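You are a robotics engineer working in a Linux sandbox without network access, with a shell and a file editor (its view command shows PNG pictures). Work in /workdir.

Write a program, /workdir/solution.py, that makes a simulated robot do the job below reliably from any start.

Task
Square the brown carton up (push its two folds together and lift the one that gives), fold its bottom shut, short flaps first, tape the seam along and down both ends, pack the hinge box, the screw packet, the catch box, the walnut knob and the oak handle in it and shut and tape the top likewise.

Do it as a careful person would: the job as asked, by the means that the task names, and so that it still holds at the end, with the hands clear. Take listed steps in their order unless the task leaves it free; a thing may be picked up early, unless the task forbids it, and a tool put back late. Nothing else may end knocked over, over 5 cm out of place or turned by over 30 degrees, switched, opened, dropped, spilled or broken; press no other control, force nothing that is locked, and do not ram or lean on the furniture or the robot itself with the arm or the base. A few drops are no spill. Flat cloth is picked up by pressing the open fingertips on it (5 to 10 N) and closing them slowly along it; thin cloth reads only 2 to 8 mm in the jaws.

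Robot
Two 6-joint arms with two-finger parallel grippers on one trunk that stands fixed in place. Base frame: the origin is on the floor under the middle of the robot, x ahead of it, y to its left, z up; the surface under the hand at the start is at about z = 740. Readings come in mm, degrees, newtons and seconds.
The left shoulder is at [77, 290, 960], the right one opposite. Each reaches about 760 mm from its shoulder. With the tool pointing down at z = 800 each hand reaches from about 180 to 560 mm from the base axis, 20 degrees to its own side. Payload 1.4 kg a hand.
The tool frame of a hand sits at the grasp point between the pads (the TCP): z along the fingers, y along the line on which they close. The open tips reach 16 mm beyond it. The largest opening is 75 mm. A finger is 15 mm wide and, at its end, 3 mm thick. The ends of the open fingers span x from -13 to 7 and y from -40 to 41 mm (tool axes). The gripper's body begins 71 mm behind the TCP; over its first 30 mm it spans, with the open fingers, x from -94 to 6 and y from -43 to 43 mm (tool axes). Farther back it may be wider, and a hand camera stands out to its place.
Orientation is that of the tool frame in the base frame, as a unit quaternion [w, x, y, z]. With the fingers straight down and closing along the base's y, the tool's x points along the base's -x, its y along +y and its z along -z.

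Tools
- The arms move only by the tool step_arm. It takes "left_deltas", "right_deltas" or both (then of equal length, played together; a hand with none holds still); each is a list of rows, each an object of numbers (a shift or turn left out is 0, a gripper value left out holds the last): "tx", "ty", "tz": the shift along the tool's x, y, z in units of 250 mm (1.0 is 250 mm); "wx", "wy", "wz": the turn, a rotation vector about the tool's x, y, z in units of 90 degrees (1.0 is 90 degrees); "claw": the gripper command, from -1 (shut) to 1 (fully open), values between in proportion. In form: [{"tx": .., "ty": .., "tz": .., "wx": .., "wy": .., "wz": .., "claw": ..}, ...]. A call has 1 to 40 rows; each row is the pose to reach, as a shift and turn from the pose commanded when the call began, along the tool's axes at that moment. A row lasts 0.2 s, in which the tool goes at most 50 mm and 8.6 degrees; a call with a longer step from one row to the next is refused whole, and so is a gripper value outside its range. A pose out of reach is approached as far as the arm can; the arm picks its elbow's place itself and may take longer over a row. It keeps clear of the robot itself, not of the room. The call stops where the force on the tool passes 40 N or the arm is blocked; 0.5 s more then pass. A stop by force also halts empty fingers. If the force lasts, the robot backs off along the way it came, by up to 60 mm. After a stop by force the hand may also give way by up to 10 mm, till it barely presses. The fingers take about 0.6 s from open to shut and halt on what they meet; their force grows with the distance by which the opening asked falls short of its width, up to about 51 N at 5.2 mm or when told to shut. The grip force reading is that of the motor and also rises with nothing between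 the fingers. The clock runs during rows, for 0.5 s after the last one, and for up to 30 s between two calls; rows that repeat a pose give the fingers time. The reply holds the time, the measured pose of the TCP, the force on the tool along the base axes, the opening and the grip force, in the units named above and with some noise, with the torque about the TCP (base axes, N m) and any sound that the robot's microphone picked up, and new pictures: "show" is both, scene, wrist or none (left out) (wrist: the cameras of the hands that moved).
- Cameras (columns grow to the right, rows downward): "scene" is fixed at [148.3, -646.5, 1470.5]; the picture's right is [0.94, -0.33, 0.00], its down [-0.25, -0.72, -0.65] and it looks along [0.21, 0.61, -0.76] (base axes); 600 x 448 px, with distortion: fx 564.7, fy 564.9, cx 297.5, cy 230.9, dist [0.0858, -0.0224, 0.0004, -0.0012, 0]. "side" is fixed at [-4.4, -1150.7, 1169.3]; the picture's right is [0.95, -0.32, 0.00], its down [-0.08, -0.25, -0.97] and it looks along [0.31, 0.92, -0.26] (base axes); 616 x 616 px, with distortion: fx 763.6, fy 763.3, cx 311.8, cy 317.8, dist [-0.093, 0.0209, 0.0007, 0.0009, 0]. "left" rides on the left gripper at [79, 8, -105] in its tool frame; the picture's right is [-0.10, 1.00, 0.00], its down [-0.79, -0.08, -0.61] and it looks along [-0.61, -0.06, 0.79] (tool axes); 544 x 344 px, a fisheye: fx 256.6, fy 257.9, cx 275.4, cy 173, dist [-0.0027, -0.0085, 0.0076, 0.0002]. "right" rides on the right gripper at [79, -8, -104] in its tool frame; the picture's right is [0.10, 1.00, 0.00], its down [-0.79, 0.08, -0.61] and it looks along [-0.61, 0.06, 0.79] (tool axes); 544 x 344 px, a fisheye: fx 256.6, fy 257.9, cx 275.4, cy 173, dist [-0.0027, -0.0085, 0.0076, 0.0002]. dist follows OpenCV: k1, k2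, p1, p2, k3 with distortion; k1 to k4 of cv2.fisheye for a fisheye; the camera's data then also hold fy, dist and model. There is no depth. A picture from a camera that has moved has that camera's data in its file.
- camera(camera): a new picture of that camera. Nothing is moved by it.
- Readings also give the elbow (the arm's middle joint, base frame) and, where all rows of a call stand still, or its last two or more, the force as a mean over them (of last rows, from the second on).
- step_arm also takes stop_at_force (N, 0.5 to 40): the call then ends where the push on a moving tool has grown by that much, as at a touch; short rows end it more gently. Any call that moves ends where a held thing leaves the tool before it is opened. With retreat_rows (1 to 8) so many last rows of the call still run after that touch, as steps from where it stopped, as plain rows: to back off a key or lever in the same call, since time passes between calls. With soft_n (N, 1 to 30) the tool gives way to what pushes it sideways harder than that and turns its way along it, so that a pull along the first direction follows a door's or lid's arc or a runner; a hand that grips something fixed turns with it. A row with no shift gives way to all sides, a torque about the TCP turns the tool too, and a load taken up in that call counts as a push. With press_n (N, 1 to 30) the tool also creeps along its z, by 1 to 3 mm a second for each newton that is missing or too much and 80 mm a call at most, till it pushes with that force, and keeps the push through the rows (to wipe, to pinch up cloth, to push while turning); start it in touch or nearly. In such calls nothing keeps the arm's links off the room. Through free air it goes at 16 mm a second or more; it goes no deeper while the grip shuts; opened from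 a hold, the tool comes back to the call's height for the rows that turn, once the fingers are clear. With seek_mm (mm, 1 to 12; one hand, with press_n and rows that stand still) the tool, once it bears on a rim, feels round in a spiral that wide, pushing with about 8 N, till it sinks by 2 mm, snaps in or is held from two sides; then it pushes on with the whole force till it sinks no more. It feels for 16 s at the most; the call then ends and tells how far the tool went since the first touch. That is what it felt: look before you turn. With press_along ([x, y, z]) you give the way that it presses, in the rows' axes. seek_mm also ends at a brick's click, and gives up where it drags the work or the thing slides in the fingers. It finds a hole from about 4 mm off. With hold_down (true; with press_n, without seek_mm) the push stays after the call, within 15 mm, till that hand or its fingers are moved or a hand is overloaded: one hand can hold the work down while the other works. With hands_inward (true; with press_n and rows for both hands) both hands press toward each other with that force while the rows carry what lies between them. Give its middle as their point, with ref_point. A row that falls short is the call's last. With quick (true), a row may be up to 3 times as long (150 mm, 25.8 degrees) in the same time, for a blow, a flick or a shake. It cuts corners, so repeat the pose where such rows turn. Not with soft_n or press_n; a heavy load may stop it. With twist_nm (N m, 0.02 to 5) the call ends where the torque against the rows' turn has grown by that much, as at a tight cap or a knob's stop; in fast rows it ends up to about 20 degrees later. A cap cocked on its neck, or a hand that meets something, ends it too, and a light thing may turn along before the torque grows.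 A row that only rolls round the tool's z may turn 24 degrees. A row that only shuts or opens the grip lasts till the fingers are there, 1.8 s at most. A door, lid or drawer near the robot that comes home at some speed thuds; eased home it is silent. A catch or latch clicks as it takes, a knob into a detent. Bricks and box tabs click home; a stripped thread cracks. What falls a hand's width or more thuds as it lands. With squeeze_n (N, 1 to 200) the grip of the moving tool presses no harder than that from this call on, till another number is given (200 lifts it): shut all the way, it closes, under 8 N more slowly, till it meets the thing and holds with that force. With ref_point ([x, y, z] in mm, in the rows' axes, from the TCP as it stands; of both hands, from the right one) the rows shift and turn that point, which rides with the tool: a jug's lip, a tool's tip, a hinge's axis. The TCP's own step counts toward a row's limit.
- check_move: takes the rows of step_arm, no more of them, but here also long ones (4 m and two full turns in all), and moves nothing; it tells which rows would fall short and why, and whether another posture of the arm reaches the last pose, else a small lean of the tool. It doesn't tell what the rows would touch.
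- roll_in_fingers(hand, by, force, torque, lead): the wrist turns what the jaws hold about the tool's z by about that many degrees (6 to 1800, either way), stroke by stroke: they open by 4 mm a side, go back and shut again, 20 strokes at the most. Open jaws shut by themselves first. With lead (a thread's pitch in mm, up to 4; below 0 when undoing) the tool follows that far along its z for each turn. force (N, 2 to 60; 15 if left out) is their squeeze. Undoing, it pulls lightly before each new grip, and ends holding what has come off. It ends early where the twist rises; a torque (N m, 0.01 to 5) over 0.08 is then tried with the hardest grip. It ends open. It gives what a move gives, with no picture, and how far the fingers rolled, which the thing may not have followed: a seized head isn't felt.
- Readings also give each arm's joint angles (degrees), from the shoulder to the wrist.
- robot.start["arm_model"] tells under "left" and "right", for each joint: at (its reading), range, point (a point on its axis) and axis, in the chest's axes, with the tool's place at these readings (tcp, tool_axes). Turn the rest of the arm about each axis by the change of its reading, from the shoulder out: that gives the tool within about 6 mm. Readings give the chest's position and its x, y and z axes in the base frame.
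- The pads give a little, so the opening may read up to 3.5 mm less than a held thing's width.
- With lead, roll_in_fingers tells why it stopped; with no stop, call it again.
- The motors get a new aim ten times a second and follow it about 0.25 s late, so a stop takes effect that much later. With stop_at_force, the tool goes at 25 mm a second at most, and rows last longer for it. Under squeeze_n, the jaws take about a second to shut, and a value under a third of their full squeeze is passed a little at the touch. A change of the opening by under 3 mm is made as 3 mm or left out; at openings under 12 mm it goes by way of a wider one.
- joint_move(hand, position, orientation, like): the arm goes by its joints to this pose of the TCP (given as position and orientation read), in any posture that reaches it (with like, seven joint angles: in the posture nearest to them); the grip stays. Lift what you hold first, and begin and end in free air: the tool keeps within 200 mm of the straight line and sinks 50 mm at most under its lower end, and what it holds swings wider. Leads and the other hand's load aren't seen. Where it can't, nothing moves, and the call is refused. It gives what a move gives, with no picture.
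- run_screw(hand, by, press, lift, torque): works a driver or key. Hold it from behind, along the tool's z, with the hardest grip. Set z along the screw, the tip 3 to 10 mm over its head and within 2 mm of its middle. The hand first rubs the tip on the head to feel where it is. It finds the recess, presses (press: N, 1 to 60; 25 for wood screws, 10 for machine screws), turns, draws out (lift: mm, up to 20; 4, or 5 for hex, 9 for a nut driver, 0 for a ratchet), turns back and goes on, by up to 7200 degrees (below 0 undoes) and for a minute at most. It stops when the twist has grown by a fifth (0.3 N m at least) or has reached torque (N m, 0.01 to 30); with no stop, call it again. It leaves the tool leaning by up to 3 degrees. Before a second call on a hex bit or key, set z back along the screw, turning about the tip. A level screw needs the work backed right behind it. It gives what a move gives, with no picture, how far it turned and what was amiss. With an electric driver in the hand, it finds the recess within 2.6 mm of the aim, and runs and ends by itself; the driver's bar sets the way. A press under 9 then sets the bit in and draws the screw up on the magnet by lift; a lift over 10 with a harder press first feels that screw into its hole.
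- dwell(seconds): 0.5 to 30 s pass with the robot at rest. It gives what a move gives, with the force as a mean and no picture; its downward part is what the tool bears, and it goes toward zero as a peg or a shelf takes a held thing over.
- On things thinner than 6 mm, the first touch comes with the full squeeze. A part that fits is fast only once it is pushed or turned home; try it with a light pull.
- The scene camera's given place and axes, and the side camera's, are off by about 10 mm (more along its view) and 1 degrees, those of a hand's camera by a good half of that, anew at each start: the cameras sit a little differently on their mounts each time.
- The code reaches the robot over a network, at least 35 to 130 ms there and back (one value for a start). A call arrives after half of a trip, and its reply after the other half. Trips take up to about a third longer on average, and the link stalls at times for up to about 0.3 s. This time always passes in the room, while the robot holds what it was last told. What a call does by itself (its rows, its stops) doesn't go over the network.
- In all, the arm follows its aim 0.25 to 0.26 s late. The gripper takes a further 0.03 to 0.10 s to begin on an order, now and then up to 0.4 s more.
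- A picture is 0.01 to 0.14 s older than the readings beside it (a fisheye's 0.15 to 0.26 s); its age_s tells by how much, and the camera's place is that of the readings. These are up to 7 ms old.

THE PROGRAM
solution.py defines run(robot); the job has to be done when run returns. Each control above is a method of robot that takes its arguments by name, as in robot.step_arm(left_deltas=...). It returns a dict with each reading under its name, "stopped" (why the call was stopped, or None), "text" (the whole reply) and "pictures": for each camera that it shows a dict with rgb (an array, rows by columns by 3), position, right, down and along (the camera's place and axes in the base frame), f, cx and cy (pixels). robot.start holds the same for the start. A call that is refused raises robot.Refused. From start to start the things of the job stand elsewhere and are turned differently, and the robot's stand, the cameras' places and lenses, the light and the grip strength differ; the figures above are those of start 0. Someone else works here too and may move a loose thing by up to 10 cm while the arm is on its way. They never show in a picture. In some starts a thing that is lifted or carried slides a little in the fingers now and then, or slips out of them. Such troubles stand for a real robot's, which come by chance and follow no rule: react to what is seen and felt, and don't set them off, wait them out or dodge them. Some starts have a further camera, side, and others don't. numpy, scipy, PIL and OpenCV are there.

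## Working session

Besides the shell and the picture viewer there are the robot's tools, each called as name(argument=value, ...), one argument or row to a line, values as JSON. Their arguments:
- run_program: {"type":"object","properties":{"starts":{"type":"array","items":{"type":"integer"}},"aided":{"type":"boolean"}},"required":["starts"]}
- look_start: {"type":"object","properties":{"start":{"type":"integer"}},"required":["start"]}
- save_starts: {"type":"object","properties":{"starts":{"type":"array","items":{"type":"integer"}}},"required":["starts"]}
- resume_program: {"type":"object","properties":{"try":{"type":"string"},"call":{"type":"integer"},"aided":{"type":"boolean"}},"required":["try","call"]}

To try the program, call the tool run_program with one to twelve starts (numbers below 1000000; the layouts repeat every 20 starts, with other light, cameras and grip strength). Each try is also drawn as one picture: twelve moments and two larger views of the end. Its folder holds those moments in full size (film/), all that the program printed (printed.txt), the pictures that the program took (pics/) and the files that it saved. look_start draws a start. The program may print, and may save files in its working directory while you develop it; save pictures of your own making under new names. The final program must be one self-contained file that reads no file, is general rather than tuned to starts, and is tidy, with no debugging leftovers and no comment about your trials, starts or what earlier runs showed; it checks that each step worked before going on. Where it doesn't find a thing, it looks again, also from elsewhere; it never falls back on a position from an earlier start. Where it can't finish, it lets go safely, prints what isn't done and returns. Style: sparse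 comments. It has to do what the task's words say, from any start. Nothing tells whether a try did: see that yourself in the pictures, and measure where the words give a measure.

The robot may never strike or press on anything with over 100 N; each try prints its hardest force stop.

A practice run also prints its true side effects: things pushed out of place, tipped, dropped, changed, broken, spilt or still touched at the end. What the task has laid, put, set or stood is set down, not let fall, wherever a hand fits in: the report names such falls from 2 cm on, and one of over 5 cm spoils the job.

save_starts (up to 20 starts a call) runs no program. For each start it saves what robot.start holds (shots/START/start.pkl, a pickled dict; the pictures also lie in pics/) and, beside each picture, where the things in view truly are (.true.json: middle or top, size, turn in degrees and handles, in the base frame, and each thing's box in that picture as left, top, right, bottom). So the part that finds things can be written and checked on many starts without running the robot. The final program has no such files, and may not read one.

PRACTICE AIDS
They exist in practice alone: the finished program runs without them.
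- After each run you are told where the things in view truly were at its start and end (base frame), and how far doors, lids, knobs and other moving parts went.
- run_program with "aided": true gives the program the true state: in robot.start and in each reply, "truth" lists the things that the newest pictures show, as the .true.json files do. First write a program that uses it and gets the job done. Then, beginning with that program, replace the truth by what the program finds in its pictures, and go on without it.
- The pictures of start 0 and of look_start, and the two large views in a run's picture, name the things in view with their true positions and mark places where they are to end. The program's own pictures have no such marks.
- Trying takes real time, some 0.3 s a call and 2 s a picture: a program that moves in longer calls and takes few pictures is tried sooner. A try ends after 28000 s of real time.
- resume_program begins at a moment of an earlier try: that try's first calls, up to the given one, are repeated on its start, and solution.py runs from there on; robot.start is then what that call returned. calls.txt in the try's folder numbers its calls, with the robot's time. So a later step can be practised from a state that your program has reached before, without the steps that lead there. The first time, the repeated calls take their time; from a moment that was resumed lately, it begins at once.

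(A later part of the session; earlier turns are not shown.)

View /workdir/v/m.png

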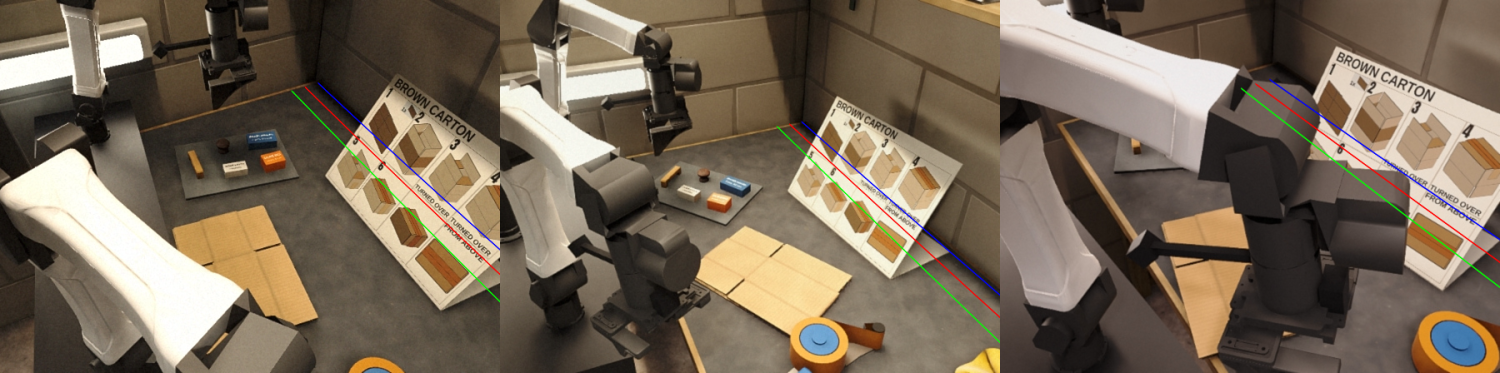

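```bash
cd /workdir && wc -l src/*.py && cat dev/b.sh && cat src/10_geometry.py src/20_arm.py
```

```text
    68 src/10_geometry.py
    83 src/20_arm.py
   187 src/30_view.py
   113 src/40_fit.py
   135 src/45_shapes.py
   279 src/50_rig.py
   358 src/60_survey.py
   143 src/70_moves.py
   763 src/80_job.py
  2129 total
#!/bin/bash
# b.sh [until] [run call]
cd /workdir
if [ -n "$2" ]; then echo "UNTIL='$1'; FROM=('$2','$3')" > /tmp/cfg.py; grep "^$3 ##" runs/$2/log.txt; else echo "UNTIL='$1'; FROM=None" > /tmp/cfg.py; fi
python3 dev/mk.py dev/spy.py /tmp/cfg.py dev/main.py && python3 -m py_compile solution.py
"""Square a flat carton up, tape its bottom, pack five fittings and tape its top (mm, degrees, N)."""
import collections
import contextlib
import functools
import itertools
import re
from typing import NamedTuple

import cv2
import numpy as np
from scipy.spatial.transform import Rotation

X, Y, Z = np.eye(3)
HANDS = ("left", "right")
TABLE = 740
CORNERS = np.array(list(itertools.product((0, 1), repeat=3)), float)
CUBE_FACES = np.array([[0, 1, 3, 2], [4, 5, 7, 6], [0, 1, 5, 4], [2, 3, 7, 6], [0, 2, 6, 4], [1, 3, 7, 5]])


class Failed(Exception):
    """A step did not work."""


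class Slipped(Failed):
    """A hand has lost what it held."""


def vec(*values):
    return np.array(values, float)


def norm(v):
    return np.linalg.norm(v, axis=-1)


def wrap(angle, period=360):
    return (angle + period / 2) % period - period / 2


def azimuth(v):
    return np.degrees(np.arctan2(v[1], v[0]))


def heading(angle):
    """Level unit vectors along an azimuth and to its left."""
    c, s = np.cos(np.radians(angle)), np.sin(np.radians(angle))
    return vec(c, s, 0), vec(-s, c, 0)


def turn(axis, angle):
    x, y, z = axis
    k = np.array([[0, -z, y], [z, 0, -x], [-y, x, 0]])
    angle = np.radians(angle)
    return np.eye(3) + np.sin(angle) * k + (1 - np.cos(angle)) * k @ k


def turn_by(rotvec):
    angle = norm(rotvec)
    return turn(rotvec / angle, angle) if angle > 1e-9 else np.eye(3)


def lean(az, tilt, roll=0):
    """Tool axes with the fingers leaning from straight down toward an azimuth, camera underneath at roll 0."""
    return turn(Z, az) @ turn(Y, 180 - tilt) @ turn(Z, roll)


def block(x0, x1, y0, y1, z0, z1):
    return (vec(x0, y0, z0) + CORNERS * vec(x1 - x0, y1 - y0, z1 - z0))[CUBE_FACES]


# ---------------------------------------------------------------- arm kinematics

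SHOULDER = {"left": vec(60, 300, 960), "right": vec(60, -300, 960)}
UPPER, FORE, WRIST, FORE_BEND = 264, 252.2, 74, 13.76
GRASP_POINT = vec(44, 0, 166.3)
TIP = 16
LIMITS = np.array([[-140, -88, 22, -88, -88, -118], [140, 118, 175, 88, 88, 118]], float)
FLANGE = np.array([[0, 0, 1], [0, 1, 0], [-1, 0, 0]], float)


def chain(hand, q):
    """TCP, tool axes, and a point on each joint's axis with its direction."""
    out, side = heading(q[0])
    angles = np.radians([q[1], q[1] + q[2] - FORE_BEND, q[1] + q[2] + q[3]])
    links = vec(UPPER, FORE, WRIST)[:, None] * (np.sin(angles)[:, None] * out + np.cos(angles)[:, None] * Z)
    points = SHOULDER[hand] + np.cumsum([0 * out, 20 * out, *links, 0 * out], axis=0)
    pitched = turn(Z, q[0]) @ turn(Y, q[1] + q[2] + q[3] - 90)
    R = pitched @ turn(Z, q[4]) @ turn(X, q[5]) @ FLANGE
    return points[4] + R @ GRASP_POINT, R, points, np.array([Z, side, side, side, pitched[:, 2], R[:, 2]])


def forward(hand, q):
    return chain(hand, q)[:2]


def inverse(hand, p, R):
    """Joint angles for a pose; beyond reach the elbow angle runs on below its limit."""
    w = p - R @ GRASP_POINT - SHOULDER[hand]
    az = azimuth(w)
    m = turn(Z, -az) @ R @ FLANGE.T
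    pitch = np.arctan2(-m[2, 0], m[0, 0])
    r, z = np.hypot(w[0], w[1]) - 20 - WRIST * np.cos(pitch), w[2] + WRIST * np.sin(pitch)
    excess = max(0, np.hypot(r, z) - (UPPER + FORE - 1))
    d = max(np.hypot(r, z) - excess, 20)
    lift = np.degrees(np.arctan2(r, z) - np.arccos((UPPER ** 2 + d * d - FORE ** 2) / (2 * UPPER * d)))
    elbow = 180 + FORE_BEND - np.degrees(np.arccos((UPPER ** 2 + FORE ** 2 - d * d) / (2 * UPPER * FORE)))
    return vec(az, lift, elbow - excess, wrap(np.degrees(pitch) + 90 - lift - elbow),
               np.degrees(np.arcsin(np.clip(m[1, 0], -1, 1))), np.degrees(np.arctan2(-m[1, 2], m[1, 1])))


def joint_margin(q):
    return min((q - LIMITS[0]).min(), (LIMITS[1] - q).min())


FINGER_BALLS = np.array([[0, 2, 12, 4], [-5, 4, -10, 9], [-15, 7, -34, 14], [-48, 5, -48, 12], [-4, 13, -61, 10],
                         [-80, 6, -66, 13]], float)
HAND_BALLS = np.array([[-12, 26, -88, 17], [-12, -26, -88, 17], [-75, 26, -88, 17], [-75, -26, -88, 17],
                       [-40, 0, -130, 30], [82, 0, -114, 17]], float)
ARM_RADII = vec(35, 37, 52, 35, 35, 35, 55, 42, 42, 42, 55, 50)
BALL_RADII = np.r_[FINGER_BALLS[:, 3], FINGER_BALLS[:, 3], HAND_BALLS[:, 3], ARM_RADII]


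def balls(hand, q, opening):
    """Centres of spheres that cover an arm, from the fingertips to its foot."""
    p, R, points, axes = chain(hand, q)
    finger = FINGER_BALLS[:, :3] + opening / 2 * Y
    t = vec(0, 0.25, 0.5, 0.75)[:, None]
    return np.vstack([p + np.vstack([finger, finger * (1, -1, 1), HAND_BALLS[:, :3]]) @ R.T,
                      points[4] + 10 * axes[4], points[4] + 66 * axes[4], points[3] + t * (points[2] - points[3]),
                      points[2] + t * (points[1] - points[2]), points[1], points[0] - 60 * Z])


SERVO_GIVE = np.degrees(1 / vec(320, 380, 330, 13.5, 13.5, 11))
GEAR_GIVE = vec(0.04, 0.04, 0.06, 0.3, 0.3, 0.3)
GEAR_PLAY = vec(0.08, 0, 0, 0.1, 0.1, 0.1)


def torques(hand, q, point, force):
    _, _, points, axes = chain(hand, q)
    return np.cross(axes, point - points) @ force / 1000


def sag(hand, q, outer=0):
    """How far the joints yield beyond their encoders to the arm's weight and to outer torques."""
    _, R, points, axes = chain(hand, q)
    centres = np.array([(points[1] + points[2]) / 2, (points[2] + points[3]) / 2, (points[3] + points[4]) / 2,
                        points[4] + 20 * R[:, 2], points[4] + R @ vec(10, 0, 80)])
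    weights = np.triu(np.ones((6, 5)), -1) * vec(12, 9, 4.5, 4, 7)
    moments = np.einsum("jm,jmk->jk", weights, centres - points[:, None]) / 1000
    torque = outer + axes[:, 1] * moments[:, 0] - axes[:, 0] * moments[:, 1]
    return GEAR_GIVE * torque + GEAR_PLAY * np.tanh(torque / 0.1)
```

```bash
cd /workdir && cat src/70_moves.py
```

```text
# ---------------------------------------------------------------- hand poses about the carton

SIDE = {"left": 1, "right": -1}


class Fold(NamedTuple):
    """A hand at its fold of the flat carton: where it feels the table, and its stance."""

    hand: str
    flat: np.ndarray
    floor: float = 2
    tilt: float = 42
    swing: float = 0
    across: float = 0

    def aim(self, along, up, push=0 * Z, opening=0, steeper=0):
        side = SIDE[self.hand]
        R = lean(self.flat[2] + 90 - 90 * side, self.tilt - steeper, -90 * side) @ turn(Y, -self.swing)
        lower_tip = placed(self.flat, vec(along, self.across, self.floor + up))
        return Aim(lower_tip + R[:, 1] * np.sign(R[2, 1]) * opening / 2, R, opening, push)

    def outside(self, gap, up):
        return self.aim(65 - SIDE[self.hand] * (160 + gap), up)

    def squeeze(self, angle, force, up=3, opening=0, radius=130, down=0):
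        """The left hand stops its fold while the right one pushes toward it, the end wall raised by `angle`."""
        c, s, _ = heading(angle)[0]
        line = vec(189 + 130 * c, 0, 130 * s)
        push = turn(Z, self.flat[2]) @ line * force / norm(line)
        if self.hand == "left":
            return self.aim(-95, 0, push * (1, 1, 0) - (2 + force / 4) * Z)
        return self.aim(95 + radius * c, up + radius * s, -push - down * Z, opening, np.interp(angle, (90, 140), (0, 22)))


class Box(NamedTuple):
    """The box with its worked end up. Its length runs from the left hand's end to the right hand's."""

    x: float
    y: float
    yaw: float
    rim: float

    def at(self, along, across, up):
        return placed(self, vec(along, across, self.rim + up))

    def way(self, along, across, up):
        return turn(Z, self.yaw) @ vec(along, across, up)

    def local(self, point):
        return (point - self.at(0, 0, 0)) @ turn(Z, self.yaw)

    def pinch(self, along, across, up, pitch, swing, opening=0):
        R = turn(Z, self.yaw + 90) @ turn(Y, -pitch) @ turn(X, -swing) @ lean(0, 0, 90)
        return Aim(self.at(along, across, up), R, opening, at=0 * Z)

    def end(self, hand, stance, across, up, gap=0, force=0):
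        """The shut fingertips against the hand's end wall."""
        point = self.at(-SIDE[hand] * (HALF_LENGTH + 1 + gap), across, up)
        az, (tilt, swing) = azimuth(point - SHOULDER[hand]), stance
        az += -22 if hand == "left" else np.clip(wrap(self.yaw + 180 - az), -68, 68)
        return Aim(point, lean(az + swing, tilt), 0, self.way(SIDE[hand] * force, 0, 0))

    def short(self, hand, inside, up, opening=75, inward=0, down=0, across=0):
        """The leading finger `inside` mm in from the hand's end wall, the jaws closing along the box."""
        side = SIDE[hand]
        R = turn(self.way(0, 1, 0), -25) @ lean(self.yaw + 90, 10) if hand == "left" else lean(self.yaw + 90, 17)
        middle = self.at(side * (inside - 92.5), across - 16, up - 4) + side * opening / 2 * R[:, 1]
        return Aim(middle, R, opening, self.way(side * inward, 0, -down))

    def long(self, hand, across, up, inward=0, down=0):
        R, opening = (lean(self.yaw - 44, 58), 0) if hand == "left" else (lean(self.yaw + 90, 58), 75)
        return Aim(self.at(0, SIDE[hand] * across, up), R, opening, self.way(0, -SIDE[hand] * inward, -down))

    def straddle(self, up, down=0, opening=40, along=-30, across=0, push=0):
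        return Aim(self.at(along, across, up), lean(self.yaw, 48), opening, self.way(push, 0, -down))

    def hold(self, along, across, up, down=0, swing=55, push=0):
        return Aim(self.at(along, across, up), lean(self.yaw - swing, 65), 0, self.way(push, 0, -down))

    def roll(self, grip, along, up, rise, push=0, down=0, across=0):
        """The gun's roller at a place on the seam, its handle raised by `rise` degrees from the way it tapes."""
        gun = turn(Z, self.yaw) @ turn(Y, rise) @ turn(X, 90)
        return Aim(self.at(along, across, up), gun @ grip.axes, 0, self.way(push, 0, -down), grip.local(ROLLER))

    def inside(self, along, across, up, sway, tilt=18):
        return Aim(self.at(along, across, up), turn(self.way(0, 1, 0), -sway) @ lean(self.yaw + 90, tilt), 0, at=0 * Z)


def both(pose, *steps):
    return {hand: [pose(hand, *step) for step in steps] for hand in HANDS}


class GunGrip(NamedTuple):
    """The tool's place and axes on the gun."""

    point: np.ndarray
    axes: np.ndarray

    def local(self, points):
        return (points - self.point) @ self.axes

    def aim(self, state, up=0, opening=0):
        return Aim(on_gun(state, self.point) + up * Z, gun_axes(state) @ self.axes, opening, at=0 * Z)

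    def from_above(self, state):
        """A gun that does not lie on its plate is taken far back, clear of it."""
        axes = gun_axes(state).T @ turn(Z, state[2]) @ self.axes
        return self._replace(point=GUN_PIVOT - 48 * X, axes=axes) if state[3] else self

    @property
    def load(self):
        return Load(22, 4.5, self.local(vec(20, 0, 29)), np.c_[self.local(GUN_BALLS[:, :3]), GUN_BALLS[:, 3]])


GUN_BALLS = np.array([[-135, -17, 29, 20], [-100, -17, 29, 20], [30, -10, 29, 30], [30, 34, 29, 30], [52, 12, 29, 30],
                      [8, 12, 29, 30], [90, -30, 29, 28], [128, -42, 29, 28]])
ROLLER = vec(138, -50, 29)
WORK_GRIP = GunGrip(vec(-58, -17, 25), lean(0, 16, 180))
ROLLING_GRIP = GunGrip(vec(-60, -17, 29), lean(0, 25))
SHIFTING_GRIPS = [*(GunGrip(vec(-53, -17, 33), lean(0, tilt)) for tilt in (15, 25, 35, 45, 5)),
                  *(GunGrip(vec(-60, -17, 30), lean(0, tilt, 180)) for tilt in (15, 0, -20))]


def taking_poses(state):
    return [WORK_GRIP.aim(state, up, 60) for up in (90, 0)]


def swinging_poses(state, angle, along, tilt, swing, roll):
    """The shut fingertips come down beside the handle and push it round the roll."""
    centre, handle = on_gun(state, np.array([[40, 0, 29], [along, -17, 29]]))
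    points = [centre + turn(Z, part) @ (handle - centre) - min(12, handle[2] - TABLE - 8) * Z
              for part in np.linspace(-18 * np.sign(angle), angle, 5)]
    aims = [Aim(point, lean(azimuth(point - SHOULDER["right"]) + swing, tilt, roll), 0) for point in points]
    return [aims[0].backed(45).moved(45 * Z), *aims, aims[-1].backed(45).moved(45 * Z)]


def rolling_poses(state):
    grip = ROLLING_GRIP.from_above(state)
    rolling = [grip.aim(state - (0, 0, 0, roll), 2) for roll in np.linspace(0, 72 * np.sign(state[3]), 5)]
    back = rolling[-1].backed(45)._replace(opening=44)
    return [grip.aim(state, 90, 60), *rolling, back, back.moved(90 * Z)]
```

```bash
cd /workdir && sed -n 1,420p src/80_job.py
```

```text
# ---------------------------------------------------------------- the job

NEAR_RISE = 32


class Job:
    def __init__(self, robot):
        self.rig = Rig(robot)
        self.survey = Survey(self.rig)
        self.gun_home = self.gun_grip = self.taken_at = None
        self.taped, self.freshly_taped, self.wariness = set(), False, 0
        self.unpacked = list(FITTINGS)

    @property
    def box(self):
        return Box(*self.survey.box[:3], 0 if self.survey.form.lying else self.survey.form.rim)

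    def spare(self, paths, *touched, load=None, other=None, also=()):
        solids = [*self.rig.obstacles("table", *touched), solid(0 * Z, -2e3, 2e3, -2e3, 2e3, -500, -14), *also]
        return min(self.rig.ease(hand, aim, solids, load, other) for hand, path in paths.items() for aim in path)

    def choose(self, options, spare, enough=12):
        """The first option with enough room to spare, else the roomiest. A step that has failed asks for more."""
        best = None
        for option in options:
            room = spare(option)
            if room >= enough + self.wariness:
                return option, room
            if best is None or room > best[1]:
                best = option, room
        return best

    def approach(self, **aims):
        self.rig.travel(**aims)
        self.survey.confirm_carton()

    def first_look(self):
        self.survey.calibrate()
        self.survey.find_gun()
        self.survey.find_fittings()

    # ------------------------------------------------------------ where to work

    def room_to_work(self, box):
        """Room to spare in all that is still to be done to the box where it stands."""
        rig, load = self.rig, WORK_GRIP.load
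        room = min(self.spare(both(box.short, (-35, 52, 20), (38, -36), (11, -36, 17)), "carton"),
                   self.spare(both(box.long, (90, 52), (23, 6)), "carton"))
        if room < -10:
            return room
        gun = [box.roll(WORK_GRIP, *step) for step in ((130, -45, 90), (-116, 5, 35), (-108, -46, NEAR_RISE), (-108, -46, 62))]
        sides = rim_of(placed(box, block(-95, 95, -65, 65, 20, 20)), 5)
        room = min(room, self.spare({"right": gun}, "carton", "gun", load=load),
                   distances(sides, rig.obstacles("table", "carton", "board")).min() - 30,
                   distances(sides - 16 * Z, rig.obstacles("table", "carton")).min())
        for hold, step in ((box.straddle(5), (45, 17, 74)), (box.hold(0, 48, 4), (-30, 15, 52)),
                           (box.hold(45, 8, 4), (-90, 12, 39))):
            beside = rig.spheres("right", rig.posture("right", box.roll(WORK_GRIP, *step)), 22, load)
            room = min(room, self.spare({"left": [hold]}, "carton", other=beside))
        if box.rim == UPRIGHT.rim and self.unpacked:
            packing = [box.inside(*step) for step in ((58, -13, -58, 19), (-57, -13, -65, -5), (-15, -13, 105, 20))]
            room = min(room, self.spare({"left": packing}, "carton"))
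        return room

    def workplace(self, form):
        spots = [Box(x, y, yaw, form.rim) for x in range(370, 460, 20) for y in range(-180, -10, 20) for yaw in (-44, -48)]
        box, room = self.choose(spots, self.room_to_work, np.inf)
        LOG("workplace", box, room)
        return box

    def cramped(self):
        room = self.room_to_work(self.box)
        LOG("room to work", room)
        return room < 4 and room < self.room_to_work(self.workplace(self.survey.form)) - 8

    def move_box(self):
        self.carry(self.workplace(self.survey.form), self.survey.form.rim - 22)

    def carry(self, goal, height):
        self.bear(self.box._replace(rim=height), goal._replace(rim=height),
                  [(0, 25, 40), (0, 0, 15), (0, 0), (0, 0, 0, 6), (0, 12, 0, 6)],
                  [(0, 12, 0, 6), (0, -1, 0, 6), (0, 0), (0, 15, 40)])
        self.survey.find_box(self.survey.form, np.r_[goal[:3], self.survey.box[3:]])

    def bear(self, box, goal, taking, leaving):
        """Take the box by its end walls between both hands, bring it to a goal and leave it there."""
        stations = [Box(*between) for between in np.linspace(box, goal, 4)[1:-1]]
        steps = [*itertools.product([box], taking), *itertools.product(stations, leaving[:1]),
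                 *itertools.product([goal], leaving)]
        stances = sorted(itertools.product((60, 75, 45, 30), range(-60, 61, 15)),
                         key=lambda stance: abs(stance[0] - 60) + abs(stance[1]))

        def core(place):
            return bounds(place, self.survey.form.shape(np.r_[place[:3], 0, np.maximum(self.survey.box[4:], 0)]), -12)

        def spare(hand, stance):
            return min(self.spare({hand: [place.end(hand, stance, *step)]}, "carton", also=[core(place)])
                       for place, step in steps)

        chosen = {hand: self.choose(stances, functools.partial(spare, hand), 6)[0] for hand in HANDS}
        LOG("bear", *[(stance, round(spare(hand, stance))) for hand, stance in chosen.items()])
        first, *rest = ({hand: place.end(hand, chosen[hand], *step) for hand in HANDS} for place, step in steps)
        self.approach(**first)
        for aims in rest:
            self.rig.glide(step=7, **aims)

    # ------------------------------------------------------------ squaring up

    def room_to_square(self, flat, *without):
        left, right = Fold("left", flat), Fold("right", flat)
        poses = {"left": [left.outside(18, 0), left.outside(18, 50), left.squeeze(0, 28)],
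                 "right": [right.outside(18, 0), right.outside(18, 50), right.squeeze(0, 28), right.squeeze(90, 5),
                           right.squeeze(138, 0, 6, 36, 108, 10)]}
        swept = rim_of(placed(flat, block(-125, 224, -114, 114, 4, 4)[4:5]), 8)
        room = distances(swept, self.rig.obstacles("table", "carton", *without)).min() - 5
        pinch = Box(*flat, 0).pinch(-20, -102, 132, 45, 35, 60)
        return room if room < 0 else min(room, self.spare(poses, "carton", *without),
                                         self.spare({"left": [pinch, pinch.backed(50)]}, "carton") - 8)

    def squaring_place(self, *without):
        """The nearest place with room to square the carton even if it is slid a little amiss."""
        spots = [vec(x, y, yaw) for x in range(360, 450, 20) for y in range(-190, -50, 20) for yaw in range(-104, -70, 8)]

        def spare(spot):
            room = self.room_to_square(spot, *without)
            return room - 50 if room < 0 else min(room, self.room_to_square(spot + (14, 0, -4), *without) + 10)

        return self.choose(sorted(spots, key=lambda spot: norm((spot - self.survey.flat) * (1, 1, 2))), spare, 13)

    def place_flat(self):
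        self.survey.find_flat()
        for least in (6, -2, -2):
            LOG("room to square", self.room_to_square(self.survey.flat))
            if self.room_to_square(self.survey.flat) >= least:
                break
            self.slide_flat()

    def slide_flat(self):
        """Slide the flat carton between both hands to where they have room to square it."""
        rig, flat = self.rig, self.survey.flat
        goal, room = self.squaring_place()
        if room < 6 and room < self.squaring_place("gun")[1] - 3:
            self.shift_gun(self.survey.gun + np.r_[110 * heading(self.survey.wall[2])[0], 0])
            goal, room = self.squaring_place()
        LOG("flat goal", goal, room)
        stances = sorted(itertools.product((30, 15, 42, 0, -15), range(-45, 46, 15), (0, -40, 40, -80, 80)),
                         key=lambda stance: abs(stance[0] - 30) + abs(stance[1]) + abs(stance[2]))

        def spare(fold):
            return self.spare({fold.hand: [fold.outside(14, 0), fold.outside(14, 50),
                                           fold._replace(flat=goal).outside(14, 0)]}, "carton")

        folds = [self.choose([Fold(hand, flat, 2, *stance) for stance in stances], spare, 10) for hand in HANDS]
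        LOG("stances", [(*fold[3:], round(room)) for fold, room in folds])
        folds = self.reach_folds([fold for fold, _ in folds], 14)
        self.squeeze(folds, (0, 0), (0, 6))
        rig.glide(step=8, **{fold.hand: [fold._replace(flat=spot).squeeze(0, 6) for spot in np.linspace(flat, goal, 5)]
                             + [fold._replace(flat=goal).outside(*step) for step in ((8, 3), (14, 50))] for fold in folds})
        rig.room["carton"], self.survey.flat = [bounds(goal, flat_shape(goal))], goal
        self.survey.find_flat()

    def reach_folds(self, folds, gap):
        self.approach(**{fold.hand: fold.outside(gap, 50) for fold in folds})
        felt = self.rig.settle(**{fold.hand: fold.outside(gap, 4) for fold in folds})
        folds = [fold._replace(floor=felt[fold.hand].point[2] - TABLE) for fold in folds]
        LOG("floor", *[fold.floor for fold in folds], *self.rig.force.values(), *self.rig.opening.values())
        if max(fold.floor for fold in folds) > 10:
            raise Failed("the fingertips did not reach the table beside the carton")
        self.rig.glide(step=5, **{fold.hand: fold.outside(gap - 4, 2 - SIDE[fold.hand]) for fold in folds})
        return folds

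    def squeeze(self, folds, *steps):
        """Gives the way from the left fingertips to the right ones, in the carton's axes."""
        self.rig.glide(step=6, spin=2, **{fold.hand: [fold.squeeze(*step) for step in steps] for fold in folds})
        return (self.rig.where("right").point - self.rig.where("left").point) @ turn(Z, folds[0].flat[2])

    def lift_fold(self, folds, up):
        """Push the folds together, `up` mm over the table, and lift. Pushed off its crease, a fold stays locked."""
        before = self.squeeze(folds, (0, 0, up), (0, 10, up))
        PEEK("push", up, before, self.rig.where("right").point[2] - TABLE - folds[1].floor, *self.rig.force.values())
        for force, rise in ((18, 1), (25, 4), (30, 8)):
            if before[0] < 308:
                return False
            before = self.squeeze(folds, (0, force, up + rise))
            PEEK("push", force, before, *self.rig.force.values())
        rising = (0, 29, up + 13), (8, 22), (12, 19), (17, 16), (23, 14), (30, 12)
        after = self.squeeze(folds, *rising)
        PEEK("thirty", norm(before) - norm(after), after, *self.rig.force.values())
        if 4 < norm(before) - norm(after) < 20:
            return True
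        self.squeeze(folds, (15, 10), (0, 6))
        return False

    def unlock(self):
        for up in (4.5, 6.5, 2.5, 8, 5):
            self.place_flat()
            folds = self.reach_folds([Fold(hand, self.survey.flat) for hand in HANDS], 18)
            if self.lift_fold(folds, up):
                return folds
            self.back_off()
        raise Failed("the carton's fold did not give")

    def reach_under_fold(self):
        """Take up a carton that has sprung part of the way back."""
        flat = np.r_[self.box.at(HALF_WIDTH * heading(self.survey.box[3])[0][1], 0, 0)[:2], self.box.yaw]
        folds = self.reach_folds([Fold(hand, flat) for hand in HANDS], 18)
        self.squeeze(folds, *[(angle, angle / 5, 3, 0, 120) for angle in range(0, 40, 10)])
        return folds

    def square(self):
        """Raise the end wall, then bend it well past upright so that it springs back square."""
        rig = self.rig
        folds, radius = (self.reach_under_fold(), 120) if self.survey.form else (self.unlock(), 130)
        left, right = folds
        self.survey.expect(SLEEVE, np.r_[left.flat, -5, np.zeros(4)])
        try:
            self.squeeze(folds, *[(angle, 410 / angle, 3, 0, radius) for angle in (40, 50, 60, 70, 80, 86)])
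        except Failed:
            self.squeeze(folds, (40, 4), (20, 4), (0, 0), (0, 0, 3, 0, 150))
            raise
        self.squeeze(folds, *[(86, 4, 3, opening, radius, 1) for opening in (12, 24, 36)],
                     (88, 4, 3, 36, 120, 2), (92, 4, 3, 36, 108, 5), (100, 3, 4, 36, 106, 9))
        PEEK("cradle", rig.force["right"])
        rig.glide(step=25, left=[left.outside(25, 20), left.outside(60, 80), left._replace(across=-40).outside(125, 120)])
        rig.glide(step=6, right=[right.squeeze(angle, 0, 6, 36, 108, 10) for angle in (110, 120, 130, 138)])
        rig.wait(6)
        PEEK("over", rig.force["right"])
        rig.glide(step=8, right=[*(right.squeeze(angle, 0, 6, 36, 108, 3) for angle in range(130, 80, -10)),
                                 right.squeeze(76, 0, 18, 36, 112), right.aim(150, 190, opening=36)])
        self.survey.find_box()

    def back_off(self):
        """Draw both hands back and up, or else away from the robot and from each other."""
        rig = self.rig
        for hand in HANDS:
            here, other = rig.where(hand), rig.other_arm(hand)
            back = -here.axes[:, 2]
            shifts = 40 * back + 45 * Z, 70 * back, 50 * Z, 25 * back, vec(40, 0, 40), vec(0, 40 * SIDE[hand], 40), 0 * Z

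            def spare(shift):
                return min(rig.ease(hand, here.moved(share * shift), rig.room["body"], rig.load[hand], other)
                           for share in (0.5, 1))

            rig.glide(**{hand: [here, here.moved(self.choose(shifts, spare, 0)[0])]})

    # ------------------------------------------------------------ standing the box up and turning it over

    def upend(self):
        """Pinch the lying box's upper flap, lift till the box hangs from it, and set it down at the workplace."""
        form = INVERTED if self.survey.form == SLEEVE else UPRIGHT
        rig, goal = self.rig, self.workplace(form)
        height = form.rim + FLAP - 12

        def path(option):
            pitch, swing, along = option
            box, (skew, _, _, flap, _) = self.box, self.survey.box[3:]
            top, edge = 2 * HALF_WIDTH * heading(skew)[1], (FLAP - 12) * heading(flap)[0]
            grasp = box.pinch(along + top[0] / 2, -WALL / 2 - edge[0], top[1] + 2 - edge[1], pitch, swing, 60)
            along += top[0] / 2
            between, diagonal = Box(*np.mean([box, goal], axis=0)[:3], 0), vec(top[1], height - 2, 0)
            landing = [turn(Z, tilt) @ diagonal + vec(-top[1] / 2 - tilt / 2, -form.rim, 0) for tilt in (20, 13, 6, 0)]
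            return [grasp.backed(50), grasp, box.pinch(along, -77, norm(diagonal) - 30, 35, swing),
                    between.pinch(along, 10, norm(diagonal) + 14, 8, swing),
                    goal.pinch(along, landing[0][0], landing[0][1] + 18, 3, swing),
                    *(goal.pinch(along, across, up, 3, swing) for across, up, _ in landing)]

        options = list(itertools.product((55, 45), (35, 50), (-20, 0)))
        option, room = self.choose(options, lambda option: self.spare({"left": path(option)}, "carton"), 16)
        LOG("pinch", option, room)
        if room < 12:
            self.carry(self.lying_place(), 95)
            option, room = self.choose(options, lambda option: self.spare({"left": path(option)}, "carton"), 16)
        before, grasp, *way = path(option)
        self.survey.park("right")
        self.approach(left=before)
        rig.glide(left=grasp)
        rig.grip("left", 0, 25)
        PEEK("pinched", rig.opening["left"], rig.force["left"])
        if rig.opening["left"] < 1:
            raise Failed("the flap is not between the fingers")
        rig.load["left"] = Load(2.5)
        self.survey.expect(form, np.r_[goal[:3], self.survey.box[3:]])
        rig.glide(step=15, spin=4, left=way[:3])
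        PEEK("hang", rig.opening["left"], rig.force["left"])
        rig.glide(step=8, left=way[3:])
        PEEK("down", rig.opening["left"], rig.force["left"])
        rig.release("left", 50)
        rig.glide(step=20, left=way[-1]._replace(opening=50).backed(70))
        self.survey.find_box()

    def lying_place(self):
        """Where the lying box clears the placard and its flap is easy to pinch."""
        reach = self.survey.form.rim - WALL / 2

        def spare(box):
            corners = np.array([box.at(along, reach, 0) for along in (-95, 0, 95)])
            return min(self.spare({"left": [box.pinch(0, -102, 132, 45, 35, 60).backed(50)]}, "carton"),
                       distances(corners, self.rig.room["placard"]).min())

        return self.choose([Box(x, -110, -88, 0) for x in range(420, 350, -10)], spare, 30)[0]

    def tip_over(self):
        """Lift the taped box by two off-centre points, so that it swings onto its side."""
        goal = self.lying_place()
        self.bear(self.box._replace(rim=0), goal,
                  [(-38, 123, 40), (-38, 100, 18), (-38, 100), (-38, 100, 0, 6), (0, 154, 0, 6)],
                  [(-16, 154, 0, 6), (-16, 103, 0, 6), (-16, 103), (-16, 120, 40)])
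        self.survey.find_box(ON_ITS_SIDE, np.r_[goal[:3], np.zeros(5)])

    # ------------------------------------------------------------ flaps

    def fold_short_flaps(self):
        """Fold both in at once, and crease them by closing the jaws on wall and flap."""
        rig, box = self.rig, self.box
        self.approach(left=box.short("left", -50, 100, 20), right=box.short("right", -45, 52, 20, across=-110))
        rig.glide(step=20, **both(box.short, (-38, 52, 20)))
        PEEK("ready", *rig.force.values())
        rig.glide(step=10, **both(box.short, (0, 48, 30, 2), (20, 42, 50, 5, 2), (35, 30, 65, 3, 5), (42, 8, 75, 0, 6),
                                  (40, -15, 75, -2, 5), (38, -36, 75, -4, 4)))
        PEEK("in", *rig.force.values())
        closest, squeeze = ((11, -36, 17), 200) if self.survey.form == INVERTED else ((19, -36, 22), 24)
        rig.glide(rest=3, squeeze=squeeze, **both(box.short, (39, -36, 45), (26, -36, 32), closest))
        rig.wait(6)
        PEEK("pliers", *rig.force.values(), *rig.opening.values())
        rig.glide(rest=3, **both(box.short, (42, -34)))
        rig.glide(**both(box.short, (38, 26, 70), (-30, 40, 20)))
        rig.glide(step=25, left=box.short("left", -50, 100, 20), right=box.short("right", -45, 45, 20, across=-130))
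        self.survey.box[[5, 7]] = 90
        self.survey.find_box()

    def fold_long_flaps(self):
        """Both at once, so that the box stays put; one that is folded already is held flat for the other."""
        rig, box = self.rig, self.box
        folded = {"left": self.survey.box[6] > 33, "right": self.survey.box[4] > 33}
        paths = both(box.long, (95, 50), (68, 52, 1), (58, 51, 5, 1), (50, 48, 6, 2), (40, 44, 6, 4), (33, 39, 5, 6),
                     (27, 28, 4, 8), (24, 18, 2, 10), (23, 6, 0, 12))
        self.approach(left=box.long("left", 115, 60), right=box.long("right", 130, 60))
        for first in sorted(set(folded.values()), reverse=True):
            rig.glide(step=8, **{hand: paths[hand] for hand in HANDS if folded[hand] == first})
        rig.wait(6)
        PEEK("pressed", *[box.local(rig.where(hand).point) for hand in HANDS], *rig.force.values())
        rig.glide(step=15, **both(box.long, (45, 55), (100, 75)))
        self.survey.box[[4, 6]] = 50
        self.survey.find_box()
        if max(self.survey.box[4::2]) < 33:
            self.fold_short_flaps()

    # ------------------------------------------------------------ the tape gun

    def take_gun(self, grip):
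        rig, survey = self.rig, self.survey
        for _ in range(4):
            before = survey.gun
            rig.travel(right=grip.aim(before, 90, 60))
            state, agreement, _ = match_gun([rig.look("right")], before, 24, before[3:])
            if agreement < 0.5:
                survey.find_gun()
            else:
                survey.note_gun(state)
                if norm(state[:2] - before[:2]) < 12:
                    break
        rig.glide(step=15, right=[grip.aim(survey.gun, up, 60) for up in (50, 0)])
        held = rig.grip("right", 0, 200)
        LOG("gun held", rig.opening["right"], rig.force["right"])
        if not 17 < held < abs(grip.axes[:, 1]) @ (0, 22, 32) + 5:
            raise Failed("the gun's handle is not between the fingers")
        if self.gun_home is None:
            self.gun_home = survey.gun
        rig.load["right"], self.gun_grip = grip.load, grip
        del rig.room["gun"]

    def lay_gun(self, state):
        rig, grip = self.rig, self.gun_grip
        for up in (17, 12, 8, 4, 1):
            rig.glide(step=8, right=grip.aim(state, up))
            if rig.force["right"][2] > 6:
                break
        LOG("gun laid", up, rig.force["right"])
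        rig.load["right"] = None
        rig.glide(right=grip.aim(state, up))
        rig.grip("right", 60)
        rig.glide(step=20, right=grip.aim(state, 90, 60))
        self.survey.note_gun(state)

    def shift_gun(self, goal):
        """Lay the gun at a goal, or as far toward it as one grip allows."""
        rig, survey = self.rig, self.survey

        def way(shares):
            change = np.r_[shares[0] * (goal[:2] - survey.gun[:2]), shares[1] * wrap(goal[2] - survey.gun[2]), 0]
            return np.linspace(survey.gun, survey.gun + change, 5)

        def spare(option):
            states, grip = way(option[0]), option[1]
            return min(self.spare({"right": [grip.aim(state, up, 60) for state in states[::4] for up in (0, 90)]}, "gun"),
                       self.spare({"right": [grip.aim(state, 30) for state in states[2:]]}, "gun", load=grip.load),
                       rig.ease("right", grip.aim(survey.gun, 0, 30), rig.room["gun"][1:]) + 8)

        options = itertools.product(((1, 1), (1, 0.5), (0.5, 0.5)), [grip.from_above(survey.gun) for grip in SHIFTING_GRIPS])
        (shares, grip), room = self.choose(options, lambda option: min(spare(option), 99 if min(option[0]) == 1 else 1))
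        LOG("shift", goal, room, shares, grip.axes[:, 2])
        if room < 0:
            self.swing_gun()
        else:
            self.take_gun(grip)
            states = way(shares)
            rig.glide(step=8, right=[grip.aim(state, 30) for state in states])
            self.lay_gun(states[-1])

    def swing_gun(self):
        """Turn a gun that cannot be gripped as it lies, till its handle points toward the arm."""
        rig, gun = self.rig, self.survey.gun
        wanted = wrap(azimuth(placed(gun, 0 * Z) - SHOULDER["right"]) - gun[2])
        angles = np.sign(wanted) * vec(np.clip(abs(wanted) - 10, 25, 70), 30, -70, -30)

        def spare(option):
            poses = swinging_poses(gun, *option)
            return min(self.spare({"right": poses[:2]}), self.spare({"right": poses[2:]}, "gun", also=rig.room["gun"][1:2]))
```

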